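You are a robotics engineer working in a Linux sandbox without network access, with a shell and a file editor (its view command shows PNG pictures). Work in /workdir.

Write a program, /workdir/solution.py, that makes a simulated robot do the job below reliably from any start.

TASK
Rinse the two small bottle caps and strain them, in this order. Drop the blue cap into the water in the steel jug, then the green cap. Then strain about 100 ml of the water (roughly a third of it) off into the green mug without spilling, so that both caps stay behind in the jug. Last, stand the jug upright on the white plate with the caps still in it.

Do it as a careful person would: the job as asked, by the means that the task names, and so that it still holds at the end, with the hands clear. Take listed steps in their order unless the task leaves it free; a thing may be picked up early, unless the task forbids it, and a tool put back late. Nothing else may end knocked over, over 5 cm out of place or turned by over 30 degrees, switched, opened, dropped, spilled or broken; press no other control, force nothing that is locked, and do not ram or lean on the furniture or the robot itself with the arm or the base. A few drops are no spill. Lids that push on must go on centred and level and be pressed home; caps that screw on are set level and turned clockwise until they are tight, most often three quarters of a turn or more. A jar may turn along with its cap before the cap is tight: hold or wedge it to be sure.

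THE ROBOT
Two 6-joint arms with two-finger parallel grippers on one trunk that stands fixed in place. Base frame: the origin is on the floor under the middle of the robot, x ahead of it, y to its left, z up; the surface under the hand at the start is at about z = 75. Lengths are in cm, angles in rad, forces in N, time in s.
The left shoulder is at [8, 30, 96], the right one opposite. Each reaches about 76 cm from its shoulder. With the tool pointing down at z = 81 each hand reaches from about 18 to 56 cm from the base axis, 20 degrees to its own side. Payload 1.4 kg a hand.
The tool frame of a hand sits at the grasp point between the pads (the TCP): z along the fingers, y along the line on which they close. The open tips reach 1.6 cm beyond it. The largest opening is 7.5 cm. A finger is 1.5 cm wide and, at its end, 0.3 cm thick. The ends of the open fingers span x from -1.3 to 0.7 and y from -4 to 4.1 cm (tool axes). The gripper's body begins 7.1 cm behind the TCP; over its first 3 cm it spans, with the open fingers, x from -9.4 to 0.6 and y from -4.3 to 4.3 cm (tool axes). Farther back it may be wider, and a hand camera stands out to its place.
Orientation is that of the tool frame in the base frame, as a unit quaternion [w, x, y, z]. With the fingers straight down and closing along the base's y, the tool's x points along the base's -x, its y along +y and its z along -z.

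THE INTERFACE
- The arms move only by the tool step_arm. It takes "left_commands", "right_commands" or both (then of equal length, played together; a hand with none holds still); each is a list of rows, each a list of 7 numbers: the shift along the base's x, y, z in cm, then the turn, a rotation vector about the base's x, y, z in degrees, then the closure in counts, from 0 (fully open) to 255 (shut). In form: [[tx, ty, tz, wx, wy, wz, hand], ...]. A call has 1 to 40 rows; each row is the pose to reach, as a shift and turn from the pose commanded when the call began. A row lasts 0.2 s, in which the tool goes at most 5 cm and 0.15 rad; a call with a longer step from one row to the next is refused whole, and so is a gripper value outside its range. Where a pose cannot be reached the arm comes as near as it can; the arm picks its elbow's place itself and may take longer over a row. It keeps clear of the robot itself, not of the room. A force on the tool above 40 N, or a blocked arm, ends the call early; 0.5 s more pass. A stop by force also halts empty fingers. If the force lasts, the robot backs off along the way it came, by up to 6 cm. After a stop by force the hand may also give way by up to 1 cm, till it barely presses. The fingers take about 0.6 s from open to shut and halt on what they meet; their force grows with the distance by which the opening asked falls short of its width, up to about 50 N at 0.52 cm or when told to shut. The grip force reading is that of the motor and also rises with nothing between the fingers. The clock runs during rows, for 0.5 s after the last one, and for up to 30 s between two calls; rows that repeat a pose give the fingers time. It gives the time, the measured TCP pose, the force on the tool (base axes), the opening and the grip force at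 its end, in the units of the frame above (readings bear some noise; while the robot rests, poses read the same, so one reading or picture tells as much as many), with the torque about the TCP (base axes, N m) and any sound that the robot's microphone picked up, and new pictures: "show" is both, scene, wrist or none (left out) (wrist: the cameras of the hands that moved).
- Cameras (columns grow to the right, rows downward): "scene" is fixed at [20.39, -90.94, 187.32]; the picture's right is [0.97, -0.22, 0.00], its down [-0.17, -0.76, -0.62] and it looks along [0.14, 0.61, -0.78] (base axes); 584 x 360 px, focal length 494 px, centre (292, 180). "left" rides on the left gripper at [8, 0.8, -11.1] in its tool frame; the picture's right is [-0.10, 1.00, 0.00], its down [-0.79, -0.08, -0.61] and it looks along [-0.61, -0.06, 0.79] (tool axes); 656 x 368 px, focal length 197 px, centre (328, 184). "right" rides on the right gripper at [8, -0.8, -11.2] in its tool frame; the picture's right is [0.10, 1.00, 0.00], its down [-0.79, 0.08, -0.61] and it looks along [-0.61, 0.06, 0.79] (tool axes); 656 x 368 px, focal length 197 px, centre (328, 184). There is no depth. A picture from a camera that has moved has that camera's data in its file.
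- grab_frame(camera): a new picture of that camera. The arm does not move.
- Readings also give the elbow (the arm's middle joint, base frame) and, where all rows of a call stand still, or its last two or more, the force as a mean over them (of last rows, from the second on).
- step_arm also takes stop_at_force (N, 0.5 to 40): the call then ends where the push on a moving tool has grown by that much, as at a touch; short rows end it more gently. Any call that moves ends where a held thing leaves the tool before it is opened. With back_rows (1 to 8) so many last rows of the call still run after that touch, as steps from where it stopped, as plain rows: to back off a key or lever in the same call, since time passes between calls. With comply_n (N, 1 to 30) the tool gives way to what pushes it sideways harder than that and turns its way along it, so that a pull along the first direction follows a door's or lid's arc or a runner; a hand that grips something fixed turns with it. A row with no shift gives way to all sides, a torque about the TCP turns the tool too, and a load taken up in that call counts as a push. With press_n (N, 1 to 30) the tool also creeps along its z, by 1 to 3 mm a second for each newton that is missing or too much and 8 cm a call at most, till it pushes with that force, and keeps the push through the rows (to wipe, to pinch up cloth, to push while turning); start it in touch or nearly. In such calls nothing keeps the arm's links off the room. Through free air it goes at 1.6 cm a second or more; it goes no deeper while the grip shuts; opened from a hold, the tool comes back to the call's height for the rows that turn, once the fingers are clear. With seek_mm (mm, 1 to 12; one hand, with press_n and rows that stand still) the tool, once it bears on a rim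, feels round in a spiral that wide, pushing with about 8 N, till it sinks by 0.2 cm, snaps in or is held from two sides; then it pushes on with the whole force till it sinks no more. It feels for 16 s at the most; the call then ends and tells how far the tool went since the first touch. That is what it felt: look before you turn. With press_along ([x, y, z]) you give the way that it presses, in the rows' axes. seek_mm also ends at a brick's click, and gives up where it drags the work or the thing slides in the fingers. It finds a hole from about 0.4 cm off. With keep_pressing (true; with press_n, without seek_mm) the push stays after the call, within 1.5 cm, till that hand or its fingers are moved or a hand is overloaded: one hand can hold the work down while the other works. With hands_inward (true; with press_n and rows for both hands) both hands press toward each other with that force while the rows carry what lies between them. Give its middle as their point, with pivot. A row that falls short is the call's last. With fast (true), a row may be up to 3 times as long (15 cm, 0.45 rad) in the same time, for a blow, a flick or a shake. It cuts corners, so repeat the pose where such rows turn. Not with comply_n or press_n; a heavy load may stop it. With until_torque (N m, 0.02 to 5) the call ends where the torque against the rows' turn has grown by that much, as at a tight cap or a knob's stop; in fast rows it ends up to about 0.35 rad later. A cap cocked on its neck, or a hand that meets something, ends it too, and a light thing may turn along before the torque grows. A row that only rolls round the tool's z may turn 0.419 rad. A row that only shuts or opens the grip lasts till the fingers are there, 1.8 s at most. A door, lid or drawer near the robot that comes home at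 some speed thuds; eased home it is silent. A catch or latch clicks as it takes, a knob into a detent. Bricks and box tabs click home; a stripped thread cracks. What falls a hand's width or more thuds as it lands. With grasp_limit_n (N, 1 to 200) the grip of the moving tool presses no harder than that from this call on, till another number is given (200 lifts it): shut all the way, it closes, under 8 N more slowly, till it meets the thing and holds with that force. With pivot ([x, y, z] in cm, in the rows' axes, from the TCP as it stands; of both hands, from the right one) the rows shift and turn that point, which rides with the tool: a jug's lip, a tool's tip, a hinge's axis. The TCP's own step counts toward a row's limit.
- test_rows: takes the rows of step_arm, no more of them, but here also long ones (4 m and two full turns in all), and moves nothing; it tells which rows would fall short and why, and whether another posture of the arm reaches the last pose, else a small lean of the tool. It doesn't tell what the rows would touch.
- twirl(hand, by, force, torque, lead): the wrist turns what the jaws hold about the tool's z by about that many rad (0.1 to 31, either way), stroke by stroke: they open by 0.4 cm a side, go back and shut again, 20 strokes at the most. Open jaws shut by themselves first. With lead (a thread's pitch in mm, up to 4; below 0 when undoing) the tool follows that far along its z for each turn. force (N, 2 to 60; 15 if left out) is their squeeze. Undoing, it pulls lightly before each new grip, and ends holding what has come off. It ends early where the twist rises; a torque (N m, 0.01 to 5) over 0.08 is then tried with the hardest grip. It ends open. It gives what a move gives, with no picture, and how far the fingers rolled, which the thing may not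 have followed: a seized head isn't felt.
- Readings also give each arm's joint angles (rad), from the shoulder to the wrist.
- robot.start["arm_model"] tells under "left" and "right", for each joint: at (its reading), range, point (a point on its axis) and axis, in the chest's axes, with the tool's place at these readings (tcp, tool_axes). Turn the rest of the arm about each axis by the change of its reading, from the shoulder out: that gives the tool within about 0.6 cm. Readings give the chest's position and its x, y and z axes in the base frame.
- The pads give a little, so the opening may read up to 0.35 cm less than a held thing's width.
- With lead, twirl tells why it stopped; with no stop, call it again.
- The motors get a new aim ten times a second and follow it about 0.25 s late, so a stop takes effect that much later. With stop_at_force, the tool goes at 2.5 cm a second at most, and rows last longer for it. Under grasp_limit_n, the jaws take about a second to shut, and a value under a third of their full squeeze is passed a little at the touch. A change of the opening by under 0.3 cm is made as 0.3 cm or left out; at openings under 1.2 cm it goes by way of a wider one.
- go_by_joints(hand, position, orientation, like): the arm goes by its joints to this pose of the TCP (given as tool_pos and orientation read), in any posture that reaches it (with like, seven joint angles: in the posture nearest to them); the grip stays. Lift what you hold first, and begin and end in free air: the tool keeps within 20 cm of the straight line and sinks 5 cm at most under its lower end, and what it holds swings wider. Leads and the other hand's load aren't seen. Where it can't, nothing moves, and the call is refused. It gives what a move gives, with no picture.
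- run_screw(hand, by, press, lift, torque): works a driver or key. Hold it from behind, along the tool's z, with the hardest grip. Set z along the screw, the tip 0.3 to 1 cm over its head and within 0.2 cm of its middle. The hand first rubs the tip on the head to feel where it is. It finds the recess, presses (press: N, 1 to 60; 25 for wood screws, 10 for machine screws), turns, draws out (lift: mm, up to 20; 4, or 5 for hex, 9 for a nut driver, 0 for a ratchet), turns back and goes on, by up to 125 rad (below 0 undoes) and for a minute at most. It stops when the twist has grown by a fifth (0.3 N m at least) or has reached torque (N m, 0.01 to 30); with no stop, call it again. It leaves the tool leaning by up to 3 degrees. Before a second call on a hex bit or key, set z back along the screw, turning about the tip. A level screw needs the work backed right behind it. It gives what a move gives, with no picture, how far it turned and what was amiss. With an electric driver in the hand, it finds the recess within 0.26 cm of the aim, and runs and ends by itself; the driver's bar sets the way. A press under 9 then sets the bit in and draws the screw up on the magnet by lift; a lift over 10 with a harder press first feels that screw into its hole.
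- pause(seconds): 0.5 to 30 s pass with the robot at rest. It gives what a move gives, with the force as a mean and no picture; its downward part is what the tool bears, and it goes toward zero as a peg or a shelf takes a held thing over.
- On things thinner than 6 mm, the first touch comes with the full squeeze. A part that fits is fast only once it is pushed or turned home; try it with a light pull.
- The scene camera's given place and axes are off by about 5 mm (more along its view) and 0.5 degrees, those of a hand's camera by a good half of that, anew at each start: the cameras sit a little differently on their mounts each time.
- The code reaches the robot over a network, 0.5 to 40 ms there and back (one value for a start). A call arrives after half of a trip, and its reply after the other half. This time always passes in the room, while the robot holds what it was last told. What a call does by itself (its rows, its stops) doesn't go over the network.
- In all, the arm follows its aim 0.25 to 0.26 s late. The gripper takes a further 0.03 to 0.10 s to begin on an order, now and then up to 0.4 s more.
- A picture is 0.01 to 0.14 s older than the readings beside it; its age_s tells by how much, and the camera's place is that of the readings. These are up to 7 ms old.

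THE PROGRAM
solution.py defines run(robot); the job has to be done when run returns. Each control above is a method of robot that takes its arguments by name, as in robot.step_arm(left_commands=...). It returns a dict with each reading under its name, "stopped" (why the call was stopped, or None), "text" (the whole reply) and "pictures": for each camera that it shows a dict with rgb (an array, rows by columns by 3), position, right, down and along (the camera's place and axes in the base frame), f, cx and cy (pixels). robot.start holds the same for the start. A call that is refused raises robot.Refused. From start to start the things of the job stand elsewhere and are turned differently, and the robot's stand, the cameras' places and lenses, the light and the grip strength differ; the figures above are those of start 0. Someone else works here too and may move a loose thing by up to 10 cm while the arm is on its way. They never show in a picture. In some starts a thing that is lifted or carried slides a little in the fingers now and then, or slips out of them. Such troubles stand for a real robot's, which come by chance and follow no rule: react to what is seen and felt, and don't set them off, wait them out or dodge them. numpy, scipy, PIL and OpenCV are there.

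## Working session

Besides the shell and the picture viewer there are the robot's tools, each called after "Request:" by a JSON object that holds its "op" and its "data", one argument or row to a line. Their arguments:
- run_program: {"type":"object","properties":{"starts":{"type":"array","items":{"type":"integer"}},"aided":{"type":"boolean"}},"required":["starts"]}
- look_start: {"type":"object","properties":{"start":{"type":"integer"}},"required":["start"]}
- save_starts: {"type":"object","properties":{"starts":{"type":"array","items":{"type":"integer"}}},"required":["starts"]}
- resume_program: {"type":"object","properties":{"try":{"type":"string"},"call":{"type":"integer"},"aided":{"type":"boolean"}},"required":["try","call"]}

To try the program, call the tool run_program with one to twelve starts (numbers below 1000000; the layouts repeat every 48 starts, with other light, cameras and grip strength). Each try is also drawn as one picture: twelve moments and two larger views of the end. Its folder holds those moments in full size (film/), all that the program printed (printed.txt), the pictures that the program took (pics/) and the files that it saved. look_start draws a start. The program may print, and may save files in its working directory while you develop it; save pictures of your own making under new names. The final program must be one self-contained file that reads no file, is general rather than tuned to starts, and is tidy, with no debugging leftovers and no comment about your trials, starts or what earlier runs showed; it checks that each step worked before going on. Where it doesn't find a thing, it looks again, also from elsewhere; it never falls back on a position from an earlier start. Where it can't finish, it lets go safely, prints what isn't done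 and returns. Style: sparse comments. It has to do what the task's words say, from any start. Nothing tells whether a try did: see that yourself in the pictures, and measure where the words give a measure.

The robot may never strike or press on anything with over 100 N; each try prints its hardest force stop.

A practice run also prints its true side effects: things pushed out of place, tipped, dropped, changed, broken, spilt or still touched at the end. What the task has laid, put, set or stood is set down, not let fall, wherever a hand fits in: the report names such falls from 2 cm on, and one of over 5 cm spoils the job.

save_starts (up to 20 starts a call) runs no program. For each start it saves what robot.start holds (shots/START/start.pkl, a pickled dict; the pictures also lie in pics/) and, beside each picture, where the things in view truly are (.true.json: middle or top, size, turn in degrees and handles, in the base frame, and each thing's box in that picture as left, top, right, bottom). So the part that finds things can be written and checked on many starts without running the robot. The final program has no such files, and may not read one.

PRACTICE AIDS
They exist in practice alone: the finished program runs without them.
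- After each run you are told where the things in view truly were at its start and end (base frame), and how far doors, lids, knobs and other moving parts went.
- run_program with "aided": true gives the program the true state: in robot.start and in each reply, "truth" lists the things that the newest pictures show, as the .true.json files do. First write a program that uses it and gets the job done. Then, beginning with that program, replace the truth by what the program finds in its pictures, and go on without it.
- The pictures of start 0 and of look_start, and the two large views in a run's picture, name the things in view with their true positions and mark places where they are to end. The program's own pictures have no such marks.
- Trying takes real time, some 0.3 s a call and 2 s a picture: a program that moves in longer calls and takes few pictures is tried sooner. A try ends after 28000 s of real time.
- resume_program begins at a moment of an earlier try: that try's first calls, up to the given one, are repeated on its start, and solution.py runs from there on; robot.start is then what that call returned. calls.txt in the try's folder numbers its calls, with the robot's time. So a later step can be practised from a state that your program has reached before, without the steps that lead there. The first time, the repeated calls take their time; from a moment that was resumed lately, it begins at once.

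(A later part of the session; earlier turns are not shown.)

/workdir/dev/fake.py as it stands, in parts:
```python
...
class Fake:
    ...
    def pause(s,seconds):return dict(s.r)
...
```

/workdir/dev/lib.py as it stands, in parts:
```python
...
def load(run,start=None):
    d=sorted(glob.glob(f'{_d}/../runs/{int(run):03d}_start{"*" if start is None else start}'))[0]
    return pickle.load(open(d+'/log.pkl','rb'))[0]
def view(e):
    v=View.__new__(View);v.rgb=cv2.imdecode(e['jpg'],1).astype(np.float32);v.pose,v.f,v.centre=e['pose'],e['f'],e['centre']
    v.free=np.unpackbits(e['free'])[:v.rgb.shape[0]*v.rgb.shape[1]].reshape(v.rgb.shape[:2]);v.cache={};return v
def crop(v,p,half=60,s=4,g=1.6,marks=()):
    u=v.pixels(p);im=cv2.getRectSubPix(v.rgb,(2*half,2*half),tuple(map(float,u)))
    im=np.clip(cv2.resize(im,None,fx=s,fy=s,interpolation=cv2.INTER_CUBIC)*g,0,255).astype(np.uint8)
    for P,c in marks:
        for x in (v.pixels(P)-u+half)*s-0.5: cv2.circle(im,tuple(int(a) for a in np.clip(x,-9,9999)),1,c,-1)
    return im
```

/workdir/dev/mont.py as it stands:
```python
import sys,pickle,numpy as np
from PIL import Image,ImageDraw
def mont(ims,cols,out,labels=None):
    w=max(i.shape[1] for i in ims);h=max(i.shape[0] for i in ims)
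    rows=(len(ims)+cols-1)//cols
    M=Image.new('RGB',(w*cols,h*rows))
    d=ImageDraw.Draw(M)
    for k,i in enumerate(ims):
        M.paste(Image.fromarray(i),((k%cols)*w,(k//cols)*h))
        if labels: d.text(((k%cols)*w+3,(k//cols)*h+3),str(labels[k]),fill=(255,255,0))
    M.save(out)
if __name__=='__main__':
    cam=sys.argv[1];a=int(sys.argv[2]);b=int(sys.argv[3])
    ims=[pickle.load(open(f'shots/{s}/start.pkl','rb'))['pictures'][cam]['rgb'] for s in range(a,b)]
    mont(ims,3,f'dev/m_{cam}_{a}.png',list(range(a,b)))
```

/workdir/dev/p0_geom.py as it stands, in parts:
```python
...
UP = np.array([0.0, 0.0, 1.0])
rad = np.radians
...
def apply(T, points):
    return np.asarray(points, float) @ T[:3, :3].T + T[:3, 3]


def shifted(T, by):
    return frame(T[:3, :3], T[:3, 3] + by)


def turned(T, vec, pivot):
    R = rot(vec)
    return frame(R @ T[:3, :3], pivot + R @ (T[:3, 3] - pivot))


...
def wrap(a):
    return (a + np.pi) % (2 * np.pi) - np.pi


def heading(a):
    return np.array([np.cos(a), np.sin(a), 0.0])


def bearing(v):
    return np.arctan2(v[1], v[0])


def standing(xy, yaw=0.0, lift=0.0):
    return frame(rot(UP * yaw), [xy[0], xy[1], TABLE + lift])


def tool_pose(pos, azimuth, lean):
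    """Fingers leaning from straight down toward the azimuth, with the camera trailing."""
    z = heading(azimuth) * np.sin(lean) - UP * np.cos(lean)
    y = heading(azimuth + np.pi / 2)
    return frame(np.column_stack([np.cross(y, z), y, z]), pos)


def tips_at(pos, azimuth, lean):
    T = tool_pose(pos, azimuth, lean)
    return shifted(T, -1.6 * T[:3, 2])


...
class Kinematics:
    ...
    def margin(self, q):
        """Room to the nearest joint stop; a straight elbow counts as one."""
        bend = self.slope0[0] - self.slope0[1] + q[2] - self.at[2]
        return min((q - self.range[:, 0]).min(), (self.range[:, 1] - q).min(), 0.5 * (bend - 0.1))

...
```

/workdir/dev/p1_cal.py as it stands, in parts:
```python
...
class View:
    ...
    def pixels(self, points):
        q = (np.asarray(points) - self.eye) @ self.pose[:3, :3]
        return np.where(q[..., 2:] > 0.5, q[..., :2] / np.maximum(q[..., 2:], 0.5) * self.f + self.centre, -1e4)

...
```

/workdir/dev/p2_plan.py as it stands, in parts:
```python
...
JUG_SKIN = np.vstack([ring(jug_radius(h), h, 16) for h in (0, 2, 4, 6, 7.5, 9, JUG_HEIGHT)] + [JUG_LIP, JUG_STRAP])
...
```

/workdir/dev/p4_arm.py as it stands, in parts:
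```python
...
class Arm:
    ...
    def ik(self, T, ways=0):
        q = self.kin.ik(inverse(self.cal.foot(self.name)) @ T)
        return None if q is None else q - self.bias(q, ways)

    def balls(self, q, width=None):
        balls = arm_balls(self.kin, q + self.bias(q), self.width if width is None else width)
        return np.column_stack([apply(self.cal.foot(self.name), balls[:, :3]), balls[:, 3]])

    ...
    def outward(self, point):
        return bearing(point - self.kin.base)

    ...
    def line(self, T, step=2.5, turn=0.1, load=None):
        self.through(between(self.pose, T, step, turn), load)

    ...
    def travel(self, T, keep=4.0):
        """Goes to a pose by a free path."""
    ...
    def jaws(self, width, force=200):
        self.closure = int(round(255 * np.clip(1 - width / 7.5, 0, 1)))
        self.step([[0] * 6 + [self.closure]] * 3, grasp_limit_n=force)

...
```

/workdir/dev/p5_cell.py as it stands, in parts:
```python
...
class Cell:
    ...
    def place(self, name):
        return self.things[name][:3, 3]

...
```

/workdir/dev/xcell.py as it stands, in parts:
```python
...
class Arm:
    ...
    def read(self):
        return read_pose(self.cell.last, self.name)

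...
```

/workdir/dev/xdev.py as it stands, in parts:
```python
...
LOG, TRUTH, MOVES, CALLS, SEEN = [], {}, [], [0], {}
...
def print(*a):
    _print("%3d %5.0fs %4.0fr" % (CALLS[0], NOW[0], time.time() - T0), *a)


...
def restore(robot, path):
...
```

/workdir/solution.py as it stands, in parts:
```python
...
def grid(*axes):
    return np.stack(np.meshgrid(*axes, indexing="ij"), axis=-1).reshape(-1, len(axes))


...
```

View /workdir/dev/v.png

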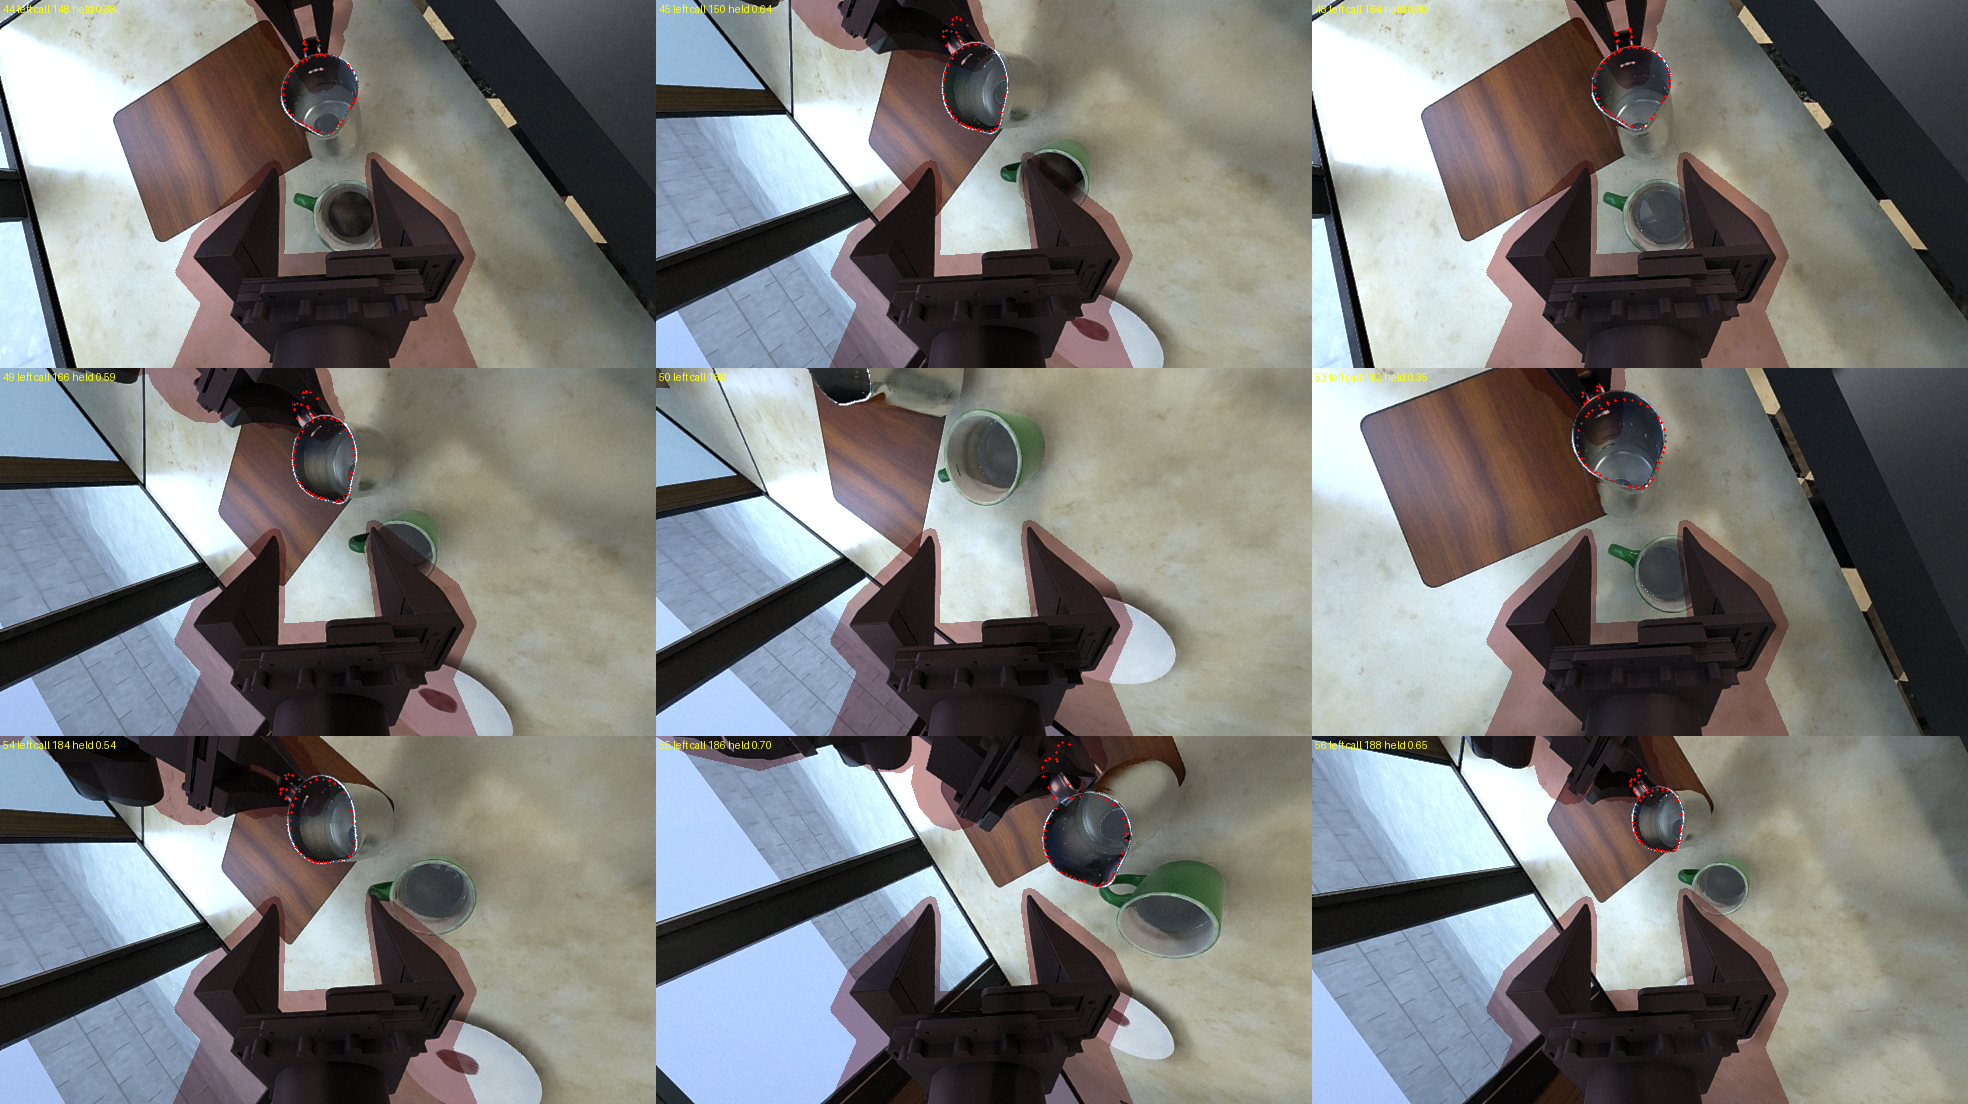

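```bash
cd /workdir && cat > dev/t43.py <<'E'
import sys;sys.path.insert(0,'dev')
from lib import *
for d in sorted(glob.glob('runs/*/log.pkl')):
    try: L=pickle.load(open(d,'rb'))
    except Exception as e: print(d,e);continue
    L=L[0] if isinstance(L,tuple) else L
    out=[]
    for i,e in enumerate(L):
        if isinstance(e,dict) and e.get('tag') in('left','right') and 'widths' in e and 1.0<e['widths'][e['tag']]<1.5: out.append(i)
    print(d,len(L),out)
E
python3 dev/t43.py
```

```text
runs/004_start6/log.pkl 30 []
runs/005_start6/log.pkl 16 []
runs/006_start23/log.pkl 51 []
runs/006_start6/log.pkl 51 []
runs/007_start6/log.pkl 31 []
runs/008_start6/log.pkl 26 []
runs/009_start6/log.pkl 0 []
runs/010_start6/log.pkl 32 [13]
runs/011_start6/log.pkl 26 [15, 21]
runs/012_start6/log.pkl 36 []
runs/013_start6/log.pkl 36 []
runs/014_start11/log.pkl 45 []
runs/014_start2/log.pkl 52 []
runs/014_start20/log.pkl 42 []
runs/014_start9/log.pkl 61 []
```

```bash
cd /workdir && cat > dev/t44.py <<'E'
import sys;sys.path.insert(0,'dev')
from lib import *
ims=[]
for r,i in((10,13),(11,15),(11,21)):
    e=load(r)[i];v=view(e);im=np.clip(v.rgb*1.4,0,255).astype(np.uint8)
    im=cv2.resize(im,None,fx=1.5,fy=1.5,interpolation=cv2.INTER_CUBIC)
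    J=e['things']['jug']
    for u in v.pixels(apply(J,JUG_SKIN)): cv2.circle(im,tuple(int(a) for a in (u+.5)*1.5),1,(255,0,0),-1)
    ims.append(im)
mont(ims,2,'dev/v.png',['']*3)
E
python3 dev/t44.py
```

```text
Traceback (most recent call last):
  File "/workdir/dev/t44.py", line 5, in <module>
    e=load(r)[i];v=view(e);im=np.clip(v.rgb*1.4,0,255).astype(np.uint8)
      ~~~~~~~^^^
KeyError: 13
```

View /workdir/dev/v.png

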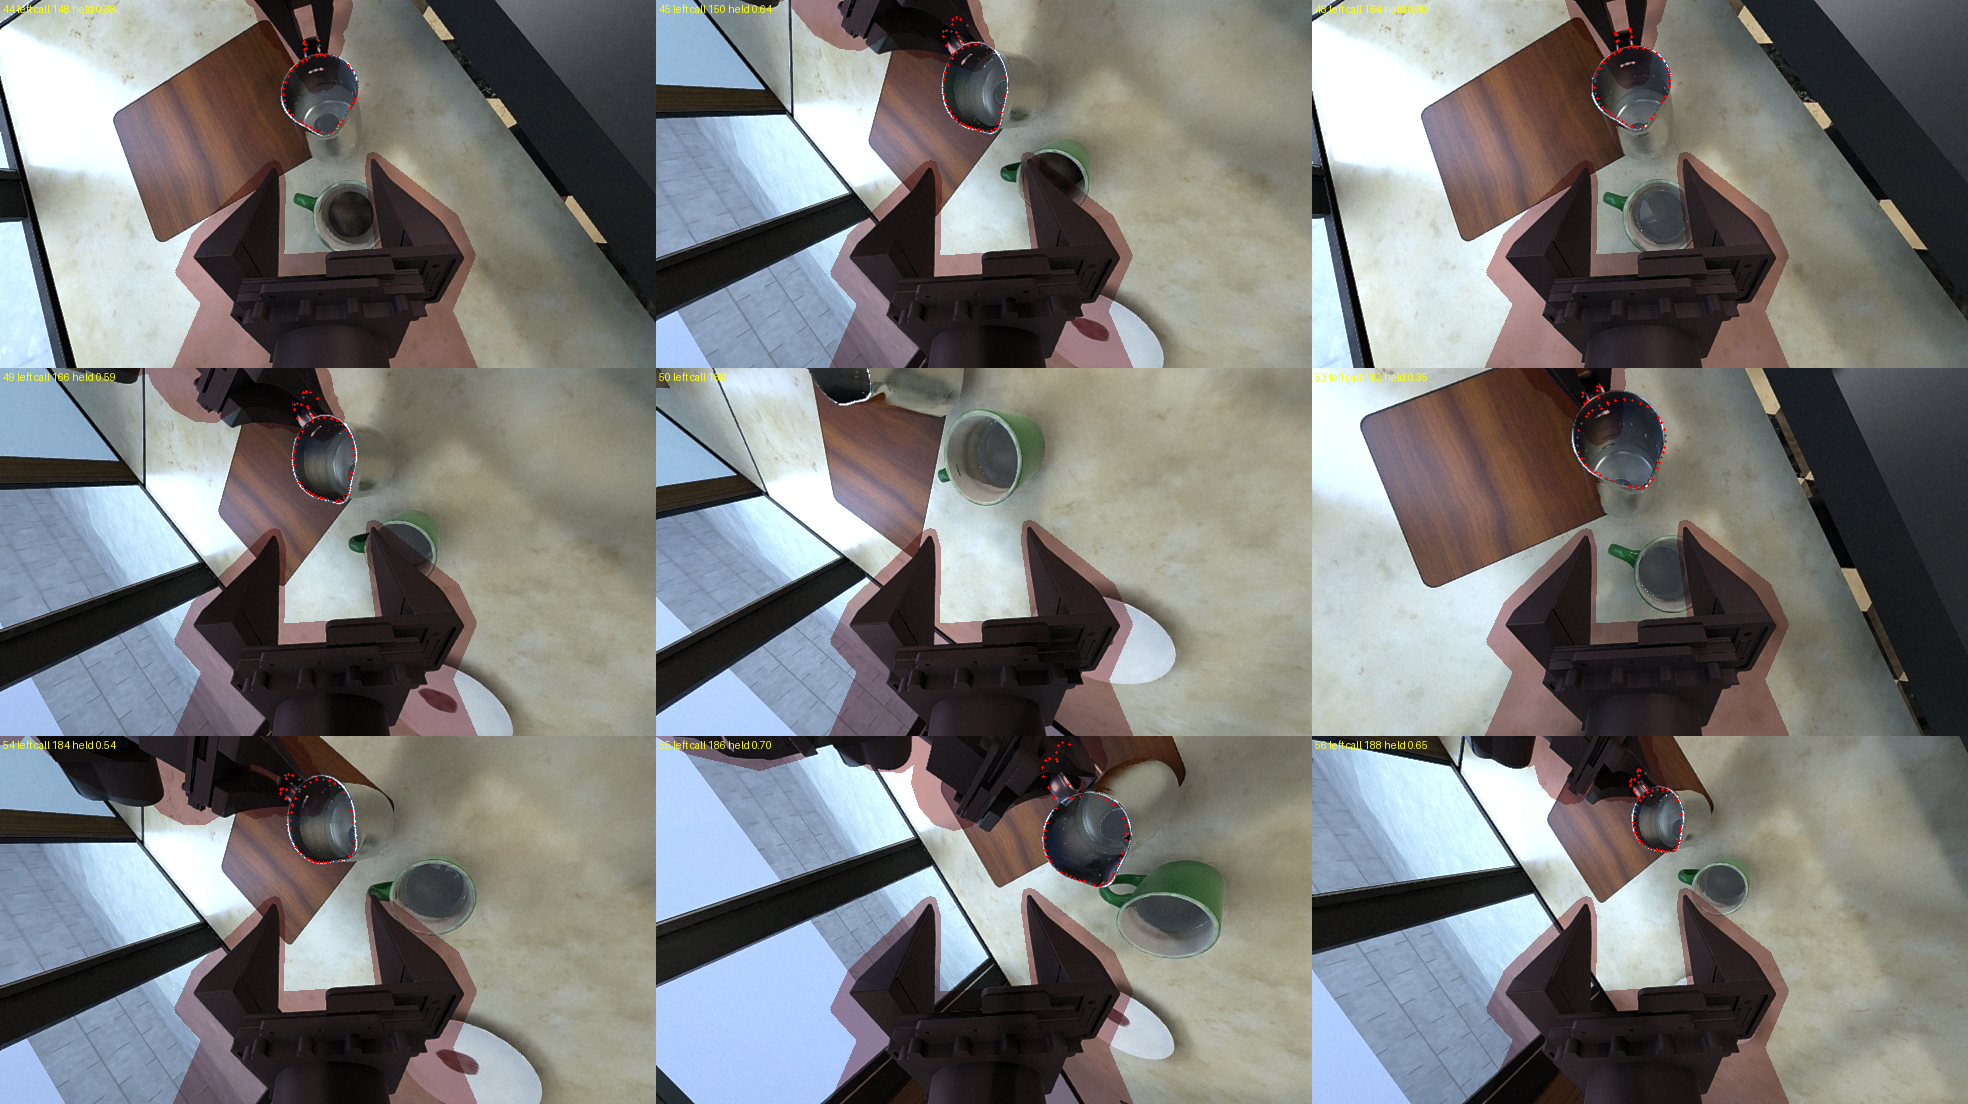

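```bash
cd /workdir && sed -i "s|    return pickle.load(open(d+'/log.pkl','rb'))\[0\]|    L=pickle.load(open(d+'/log.pkl','rb'));return L[0] if isinstance(L,tuple) else L|" dev/lib.py && python3 dev/t44.py
```

```text
Traceback (most recent call last):
  File "/workdir/dev/t44.py", line 5, in <module>
    e=load(r)[i];v=view(e);im=np.clip(v.rgb*1.4,0,255).astype(np.uint8)
                   ~~~~^^^
  File "/workdir/dev/lib.py", line 29, in view
    v=View.__new__(View);v.rgb=cv2.imdecode(e['jpg'],1).astype(np.float32);v.pose,v.f,v.centre=e['pose'],e['f'],e['centre']
                                            ~^^^^^^^
KeyError: 'jpg'
```

View /workdir/dev/v.png

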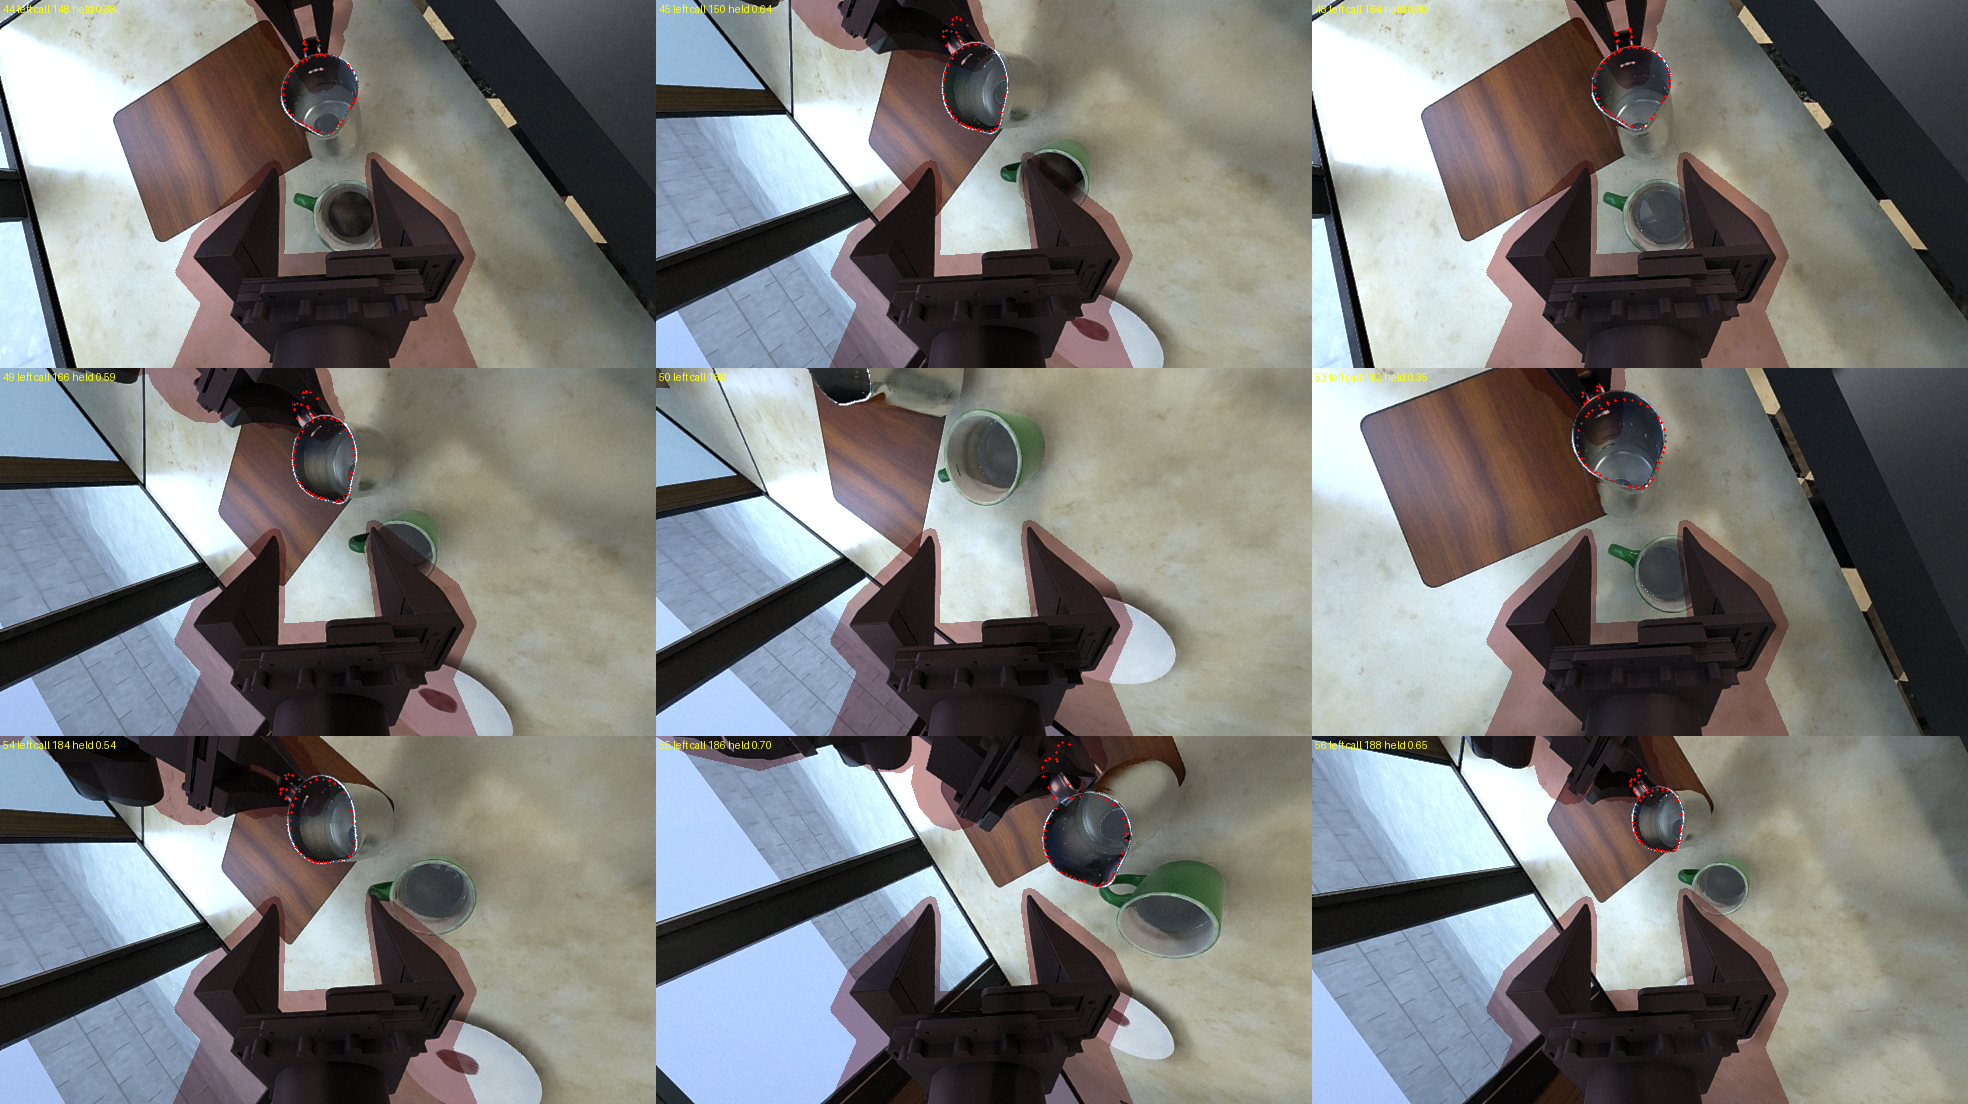

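```bash
cd /workdir && python3 - <<'E'
import re
s=open('dev/lib.py').read()
s=s.replace("v.rgb=cv2.imdecode(e['jpg'],1).astype(np.float32);","v.rgb=(cv2.imdecode(e['jpg'],1) if 'jpg' in e else e['rgb']).astype(np.float32);")
s=s.replace("v.free=np.unpackbits(e['free'])[:v.rgb.shape[0]*v.rgb.shape[1]].reshape(v.rgb.shape[:2]);","v.free=e['free'] if e['free'].ndim==2 else np.unpackbits(e['free'])[:v.rgb.shape[0]*v.rgb.shape[1]].reshape(v.rgb.shape[:2]);")
open('dev/lib.py','w').write(s)
E
python3 dev/t44.py && echo ok
```

```text
ok
```

View /workdir/dev/v.png

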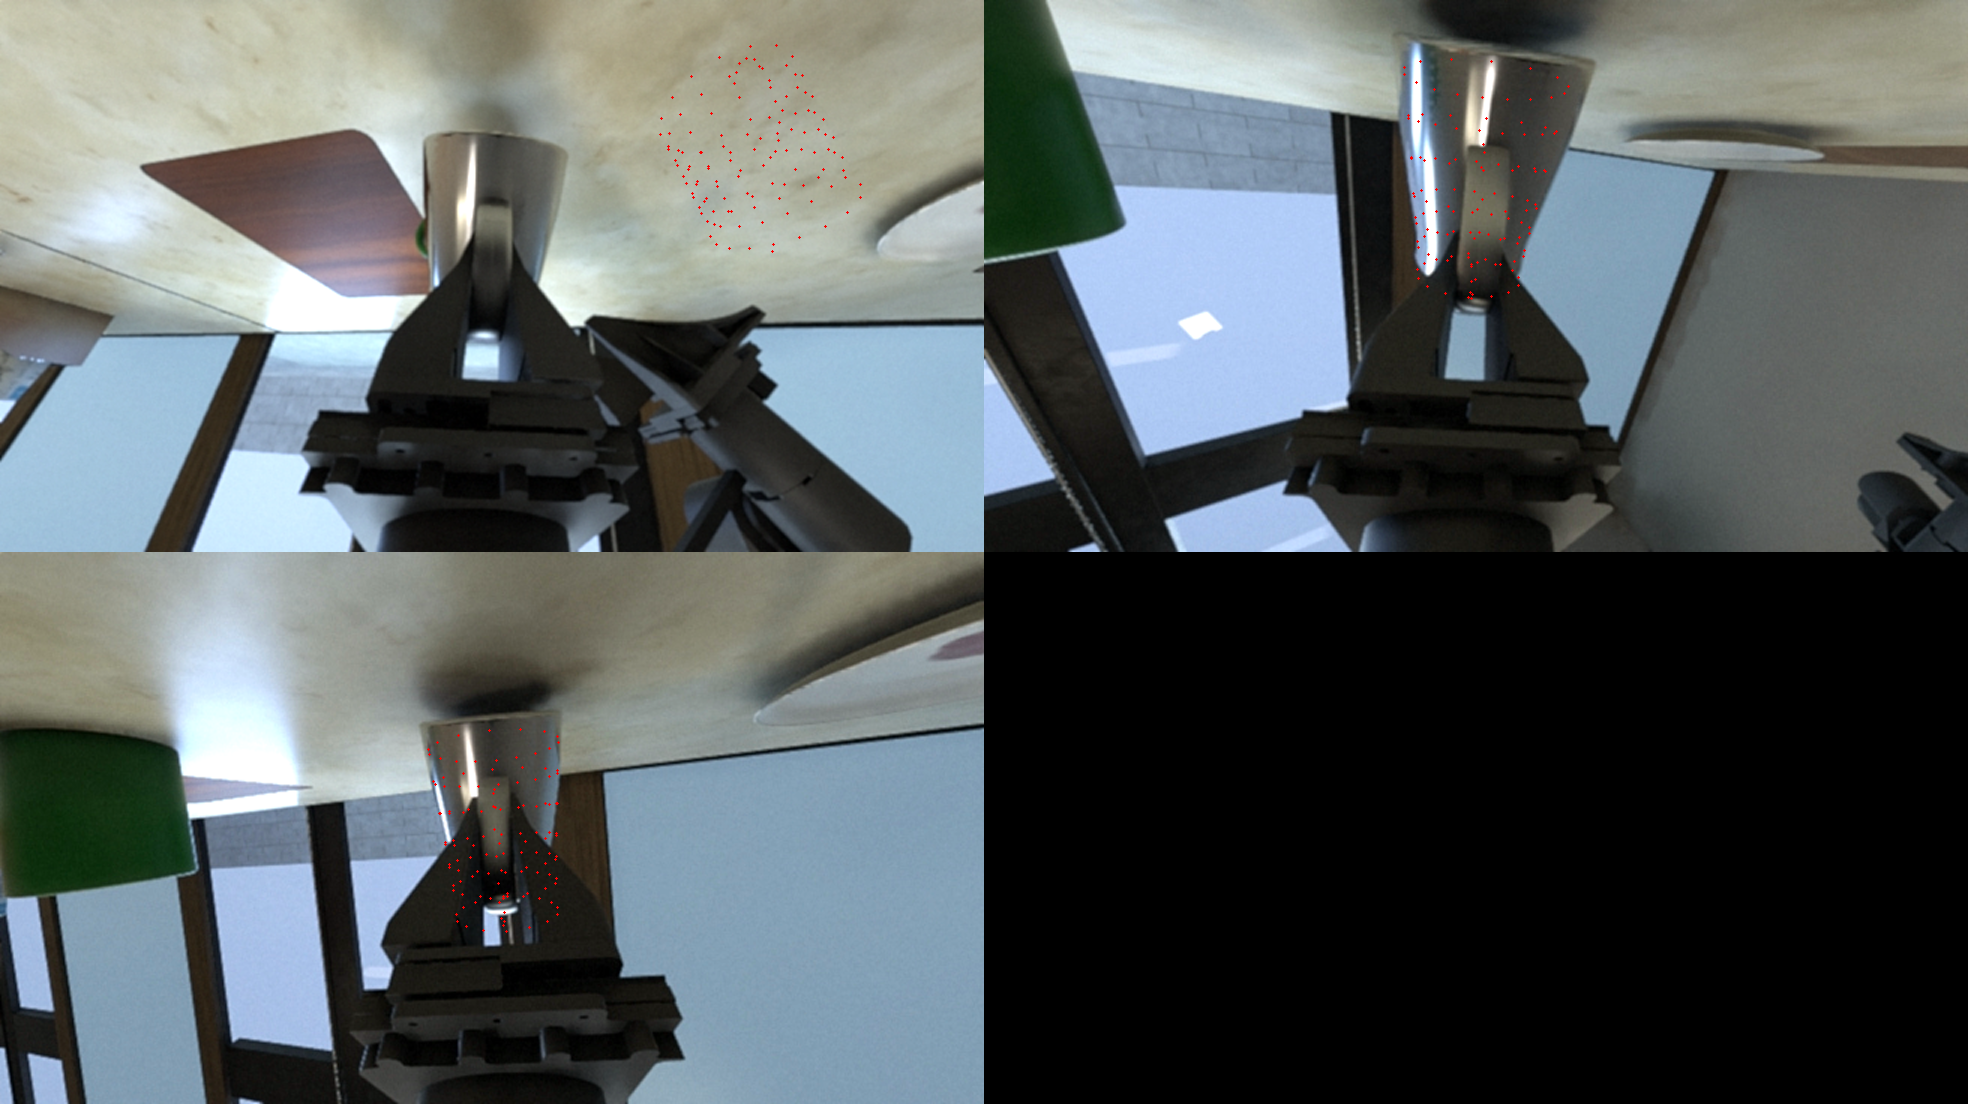

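```bash
cd /workdir && cat dev/mk.sh && cat >> dev/xdev.py <<'E'


def empty_mug(cell, arms=None):
    """Practice only: the spill report then tells what was in the mug."""
    mug = cell.place("mug")
    best = []
    for arm in arms or cell.arms.values():
        obstacles = cell.obstacles(arm, ("mug",))
        out = arm.outward(mug)
        ear = bearing(cell.things["mug"][:3, 0])
        for side in (0, np.pi):
            for roll in (np.pi / 2, -np.pi / 2):
                for lean in rad([0, 15, 30]):
                    at = mug + heading(out + side) * 3.7 + UP * 7.5
                    T = turned(tool_pose(at, out + roll, 0), -heading(out + np.pi / 2) * lean, at)
                    up = shifted(T, UP * 16)
                    way = [T, shifted(T, UP * 5), up] + [turned(up, -heading(out + np.pi / 2) * a, up[:3, 3]) for a in rad([30, 60, 90, 112]) - lean * 0]
                    if all(arm.ik(P) is not None and arm.kin.margin(arm.ik(P)) > 0.02 for P in way):
                        room = min(obstacles.room(arm.balls(arm.ik(P), 3)) for P in way)
                        best.append((-min(room, 3) + 10 * lean + 2 * (abs(wrap(out + side - ear)) < 0.5), arm, way))
    _, arm, way = min(best, key=lambda b: b[0])
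    print("emptying the mug with", arm.name, _)
    arm.jaws(4.0)
    arm.travel(way[1], 2.0)
    arm.line(way[0], 1.0)
    arm.jaws(0)
    arm.line(way[2], 2.0)
    for P in way[3:]:
        arm.line(P, 2, 0.12)
    cell.robot.pause(seconds=4)
    print("mug", TRUTH.get("mug"))
E
cat > dev/x11.py <<'E'


def run(robot):
    cell = restore(robot, "/workdir/runs/014_start9/s1.pkl")
    empty_mug(cell, [cell.arms["left"]])
E
dev/mk.sh dev/x11.py; sed -n 160,172p runs/014_start9/calls.txt | cut -c1-150
```

```text
#!/bin/sh
cd /workdir; cat dev/p[0-9]_*.py dev/xdev.py "$@" > solution.py; python3 -c "import ast;ast.parse(open('solution.py').read())"
160 403.6 s pause
161 406.2 s step_arm
162 411.5 s step_arm
163 420.3 s step_arm
164 420.3 s grab_frame
165 424.3 s step_arm
166 424.3 s grab_frame
167 427.9 s step_arm
168 427.9 s grab_frame
169 435.3 s step_arm
170 435.3 s grab_frame
171 436.3 s step_arm
172 442.0 s step_arm
```

```bash
cd /workdir && cat > dev/x11.py <<'E'


def run(robot):
    cell = restore(robot, "/workdir/runs/014_start9/s1.pkl")
    cell.things["jug"] = standing((35.8, -19.8), rad(-107), 3.5)
    del cell.things["blue"], cell.things["green"]
    empty_mug(cell, [cell.arms["left"]])
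E
dev/mk.sh dev/x11.py
```

```text
(no output)
```

Request:
{"op": "resume_program", "data": {
  "try": "014_start9",
  "call": 168,
  "aided": true
}}

```text
start 9: the program crashed; ended at 428 s after 0 calls; force stops 0; side effects: milk jug is still touched; picture: runs/015_start9/film.png
truly, at the start (base frame, cm): lid middle [27.6, 20.0, 75.6], turned -90.0 degrees; steel milk jug middle [35.3, 10.5, 80.5], turned 175.0 degrees; lid middle [21.6, -1.0, 75.5], turned -90.0 degrees; mug middle [41.3, -9.6, 79.7], turned -46.0 degrees; side plate middle [57.9, 17.7, 76.0], turned -82.0 degrees
truly, at the end (base frame, cm): steel milk jug middle [36.2, -21.6, 84.0], turned -107.0 degrees; mug middle [41.3, -9.6, 79.7], turned -46.0 degrees; side plate middle [57.9, 17.7, 76.0], turned -82.0 degrees
Traceback (most recent call last):
  File "solution.py", line 1973, in run
    empty_mug(cell, [cell.arms["left"]])
    ~~~~~~~~~^^^^^^^^^^^^^^^^^^^^^^^^^^^
  File "solution.py", line 1956, in empty_mug
    _, arm, way = min(best, key=lambda b: b[0])
                  ~~~^^^^^^^^^^^^^^^^^^^^^^^^^^
ValueError: min() iterable argument is empty
```

```bash
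cd /workdir && python3 - <<'E'
s=open('dev/xdev.py').read()
s=s.replace("for lean in rad([0, 15, 30]):\n                    at = mug","for lean, high, far in grid(rad([0, -8, -16]), [16, 24, 32], [-8, 0, 8]):\n                    at = mug")
s=s.replace("up = shifted(T, UP * 16)\n                    way = [T, shifted(T, UP * 5), up] + [turned(up, -heading(out + np.pi / 2) * a, up[:3, 3]) for a in rad([30, 60, 90, 112]) - lean * 0]",
"up = shifted(T, UP * 12)\n                    way = [T, shifted(T, UP * 5), up] + [shifted(turned(up, -heading(out + np.pi / 2) * a, up[:3, 3]), (UP * (high - 12) + heading(out) * far) * a / 1.8) for a in rad([30, 60, 90, 108])]")
s=s.replace("+ 10 * lean +","- 10 * lean + high / 20 +")
open('dev/xdev.py','w').write(s)
E
dev/mk.sh dev/x11.py; cat > dev/t45.py <<'E'
import pickle
exec(open('solution.py').read())
st=pickle.load(open('runs/014_start9/s1.pkl','rb'))
L,M=pickle.load(open('runs/014_start9/log.pkl','rb'))
class R:
    start={}
    class Refused(Exception):pass
for h in('left','right'):
    q=[m for m in M if m['arm']==h and m['call']<=168][-1]['q']
    R.start[h+'_joint angles']=list(np.insert(q,2,0));R.start[h+'_gripper_width']=7.5
cell=restore(R(),'runs/014_start9/s1.pkl')
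cell.things["jug"] = standing((35.8, -19.8), rad(-107), 3.5)
print(cell.arms['left'].kin.range)
try: empty_mug(cell,[cell.arms['left']])
except AttributeError as e: print(e)
E
python3 dev/t45.py
```

```text
 48     0s    0r [[-2.58  3.02]
 [-1.54  2.06]
 [ 0.03  3.05]
 [-1.54  1.54]
 [ 0.03  3.11]
 [-2.06  2.06]]Traceback (most recent call last):
  File "/workdir/dev/t45.py", line 14, in <module>
    try: empty_mug(cell,[cell.arms['left']])
         ~~~~~~~~~^^^^^^^^^^^^^^^^^^^^^^^^^^
  File "<string>", line 1956, in empty_mug
ValueError: min() iterable argument is empty
```

```bash
cd /workdir && cat >> dev/t45.py <<'E'
E
sed -i 's/^try: empty_mug.*/arm=cell.arms["left"];mug=cell.place("mug");out=arm.outward(mug);T=tool_pose(mug+UP*7.5,out+np.pi\/2,0)\nfor a in (0,30,60,90,108):\n    P=turned(shifted(T,UP*16),-heading(out+np.pi\/2)*rad(a),T[:3,3]+UP*16);q=arm.ik(P);print(a,q,q is not None and arm.kin.margin(q))\ntry: empty_mug(cell,[cell.arms["left"]])/' dev/t45.py; python3 dev/t45.py 2>&1 | head -20
```

```text
 48     0s    0r [[-2.58  3.02]
 [-1.54  2.06]
 [ 0.03  3.05]
 [-1.54  1.54]
 [ 0.03  3.11]
 [-2.06  2.06]]
 48     0s    0r 0 None False
 48     0s    0r 30 [0.75 0.45 1.37 0.74 1.48 1.5 ] 0.51361847891784
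 48     0s    0r 60 [ 0.73  0.2   2.06 -0.23  1.43  1.54] 0.5222534639880065
 48     0s    0r 90 [ 0.72  0.44  2.38 -1.31  1.42  1.6 ] 0.23002520385158198
 48     0s    0r 108 [ 0.73  0.75  2.31 -1.88  1.43  1.64] -0.3393038047224184
Traceback (most recent call last):
  File "/workdir/dev/t45.py", line 17, in <module>
    try: empty_mug(cell,[cell.arms["left"]])
         ~~~~~~~~~^^^^^^^^^^^^^^^^^^^^^^^^^^
  File "<string>", line 1956, in empty_mug
ValueError: min() iterable argument is empty
```

```bash
cd /workdir && python3 - <<'E'
s=open('dev/xdev.py').read()
i=s.index('def empty_mug')
s=s[:i]+'''def empty_mug(cell, arms=None):
    """Practice only: the spill report then tells what was in the mug."""
    mug = cell.place("mug")
    best = []
    for arm in arms or cell.arms.values():
        obstacles = cell.obstacles(arm, ("mug",))
        out = arm.outward(mug)
        ear = bearing(cell.things["mug"][:3, 0])
        for side, lean, high in grid([-1, 1], rad([25, 40, 55]), [12, 18]):
            at = mug + heading(out + side * np.pi / 2) * 3.7 + UP * 7.3 - heading(out) * (1.5 * lean - 0.3)
            T = tips_at(at + heading(out) * 1.5, out, lean)
            up = tool_pose(at + UP * high, out, rad(90))
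            way = [T, shifted(T, UP * 5), up] + [turned(up, heading(out) * a * side, up[:3, 3]) for a in rad([40, 80, 112])]
            if all(arm.ik(P) is not None and arm.kin.margin(arm.ik(P)) > 0.02 for P in way):
                room = min(obstacles.room(arm.balls(arm.ik(P), 3)) for P in way)
                best.append((-min(room, 3) + lean + high / 20 + 2 * (abs(wrap(out + side * np.pi / 2 - ear)) < 0.6), arm, way))
    _, arm, way = min(best, key=lambda b: b[0])
    print("emptying the mug with", arm.name, _)
    arm.jaws(3.0)
    arm.travel(way[1], 2.0)
    arm.line(way[0], 1.0)
    arm.jaws(0)
    for P in way[1:]:
        arm.line(P, 2, 0.12)
    cell.robot.pause(seconds=3)
    print("mug", TRUTH.get("mug"))
'''
open('dev/xdev.py','w').write(s)
E
dev/mk.sh dev/x11.py; python3 dev/t45.py 2>&1 | tail -3
```

```text
 48     0s    0r 108 [ 0.73  0.75  2.31 -1.88  1.43  1.64] -0.3393038047224184
 48     0s    0r emptying the mug with left -1.6636676870014178
 48     0s    0r 'R' object has no attribute 'step_arm'
```

Request:
{"op": "resume_program", "data": {
  "try": "014_start9",
  "call": 168,
  "aided": true
}}

```text
start 9: the program ran to its end; ended at 452 s after 10 calls; force stops 0; side effects: mug tipped; spilled 108 ml or g; mug was pushed out of place; mug is still touched; milk jug is still touched; something was spilt; picture: runs/016_start9/film.png
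truly, at the start (base frame, cm): lid middle [27.6, 20.0, 75.6], turned -90.0 degrees; steel milk jug middle [35.3, 10.5, 80.5], turned 175.0 degrees; lid middle [21.6, -1.0, 75.5], turned -90.0 degrees; mug middle [41.3, -9.6, 79.7], turned -46.0 degrees; side plate middle [57.9, 17.7, 76.0], turned -82.0 degrees
truly, at the end (base frame, cm): steel milk jug middle [36.2, -21.6, 84.0], turned -107.0 degrees; mug middle [46.1, -9.0, 97.5], turned -119.0 degrees; side plate middle [57.9, 17.7, 76.0], turned -82.0 degrees
 48     0s    2r emptying the mug with left -1.6636676870014178
 52   437s   65r    TRUTH mug went [41.3, -9.6, 79.7] -> [42.1, -10.4, 79.9]
 52   437s   65r    shut left 0.58 49.9
 53   438s   88r    TRUTH mug went [42.1, -10.4, 79.9] -> [40.8, -8.7, 82.1]
 53   438s   88r    off left [-1.01  1.17 -2.47] 4.5 deg load 0.00
 54   443s  143r    TRUTH mug went [40.8, -8.7, 82.1] -> [43.5, -11.7, 97.4]
 54   443s  143r    off left [ 0.47 -0.51 -2.37] 5.5 deg load 0.00
 55   445s  178r    TRUTH mug went [43.5, -11.7, 97.4] -> [43.4, -10.8, 96.7]
 55   445s  178r    off left [ 0.47 -0.09 -0.98] 6.3 deg load 0.00
 56   447s  217r    TRUTH mug went [43.4, -10.8, 96.7] -> [44.6, -10.0, 98.0]
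 56   447s  217r    off left [ 0.17 -0.25  1.26] 7.1 deg load 0.00
 57   449s  237r    TRUTH mug went [44.6, -10.0, 98.0] -> [46.2, -9.0, 97.6]
 57   449s  237r    off left [ 0.11 -0.29  0.7 ] 4.9 deg load 0.00
 58   452s  251r mug {'name': 'mug', 'centre': [46.1, -9.0, 97.5], 'size': [11.6, 7.8, 9.5], 'yaw': -119.0, 'tilt': 96, 'foot_top_z': [93.1, 101.9], 'handles': [[42.9, -13.3, 97.4]]}
```

```bash
cd /workdir && grep -n "level\|STOCK\|tip az" runs/013_start6/printed.txt | cut -c1-170; cat > dev/t46.py <<'E'
import sys;sys.path.insert(0,'dev')
from lib import *
ims=[];lab=[]
for r,s in((14,9),(14,2),(13,6)):
    L=load(r,s)
    sc=[i for i,e in enumerate(L) if e['tag']=='scene' and 'mug' in e['things']][-8:]
    for i in sc:
        e=L[i];v=view(e);M=e['things']['mug']
        ims.append(crop(v,M[:3,3]+UP*8,20,6,1.8));lab.append(f"{s}:{i} c{e['calls']}")
mont(ims,8,'dev/v.png',lab)
E
python3 dev/t46.py
cat > dev/x11.py <<'E'


def run(robot):
    cell = restore(robot, "/workdir/runs/014_start2/s1.pkl")
    del cell.things["blue"], cell.things["green"], cell.things["jug"]
    empty_mug(cell)
E
dev/mk.sh dev/x11.py
```

```text
55:102   225s  205r    level [19] 6.31 plain 0.39 -> 288 ml
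64:119   274s  287r    level [23] 6.47 plain 0.48 -> 294 ml
69:121   284s  310r tip az 30 skew 0 rise 0.0 water 294 keep 206
75:136   319s  575r    level [26] 5.54 plain 0.32 -> 256 ml
80:138   329s  594r tip az 30 skew 0 rise 0.0 water 256 keep 144
86:152   364s  846r    level [29] 3.95 plain 0.34 -> 184 ml
96:164   398s  922r    level [31] 3.94 plain 0.64 -> 184 ml
```

Request:
{"op": "resume_program", "data": {
  "try": "014_start2",
  "call": 200,
  "aided": true
}}

```text
start 2: the program ran to its end; ended at 509 s after 10 calls; force stops 0; side effects: mug tipped; spilled 121 ml or g; mug was pushed out of place; mug is still touched; something was spilt; picture: runs/017_start2/film.png
truly, at the start (base frame, cm): lid middle [42.0, 28.9, 75.6], turned -90.0 degrees; steel milk jug middle [51.9, 13.6, 80.5], turned -90.0 degrees; lid middle [36.0, 7.9, 75.5], turned -90.0 degrees; mug middle [55.6, -11.6, 79.7], turned -133.0 degrees; side plate middle [68.9, 41.2, 76.0], turned -89.0 degrees
truly, at the end (base frame, cm): lid middle [71.2, 40.0, 76.7], turned -179.0 degrees; steel milk jug middle [67.5, 41.0, 81.1], turned -170.0 degrees; lid middle [71.2, 42.9, 76.6], turned 102.0 degrees; mug middle [63.9, -21.6, 93.5], turned -115.0 degrees; side plate middle [68.9, 41.2, 76.0], turned -89.0 degrees
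 50     0s 1457r emptying the mug with right -1.701868299202268
 54   494s 1467r    shut right 0.67 52.9
 55   496s 1469r    TRUTH mug went [58.5, -16.2, 79.8] -> [56.1, -17.0, 81.0]
 55   496s 1469r    off right [-1.86 -0.52 -3.86] 6.3 deg load 0.00
 56   500s 1483r    TRUTH mug went [56.1, -17.0, 81.0] -> [62.0, -15.3, 89.0]
 56   500s 1483r    off right [ 0.73  0.2  -1.63] 3.3 deg load 0.00
 57   502s 1496r    TRUTH mug went [62.0, -15.3, 89.0] -> [62.0, -18.2, 88.1]
 57   502s 1496r    off right [ 0.28 -0.28 -1.52] 6.6 deg load 0.00
 58   504s 1514r    TRUTH mug went [62.0, -18.2, 88.1] -> [63.7, -20.3, 92.6]
 58   504s 1514r    off right [0.6  0.04 1.9 ] 7.2 deg load 0.00
 59   506s 1524r    TRUTH mug went [63.7, -20.3, 92.6] -> [63.9, -21.6, 93.5]
 59   506s 1524r    off right [0.34 0.26 0.7 ] 5.1 deg load 0.00
 60   509s 1530r mug {'name': 'mug', 'centre': [63.9, -21.6, 93.5], 'size': [11.6, 7.8, 9.5], 'yaw': -115.0, 'tilt': 100, 'foot_top_z': [85.9, 101.1], 'handles': [[61.6, -24.7, 97.2]]}
```

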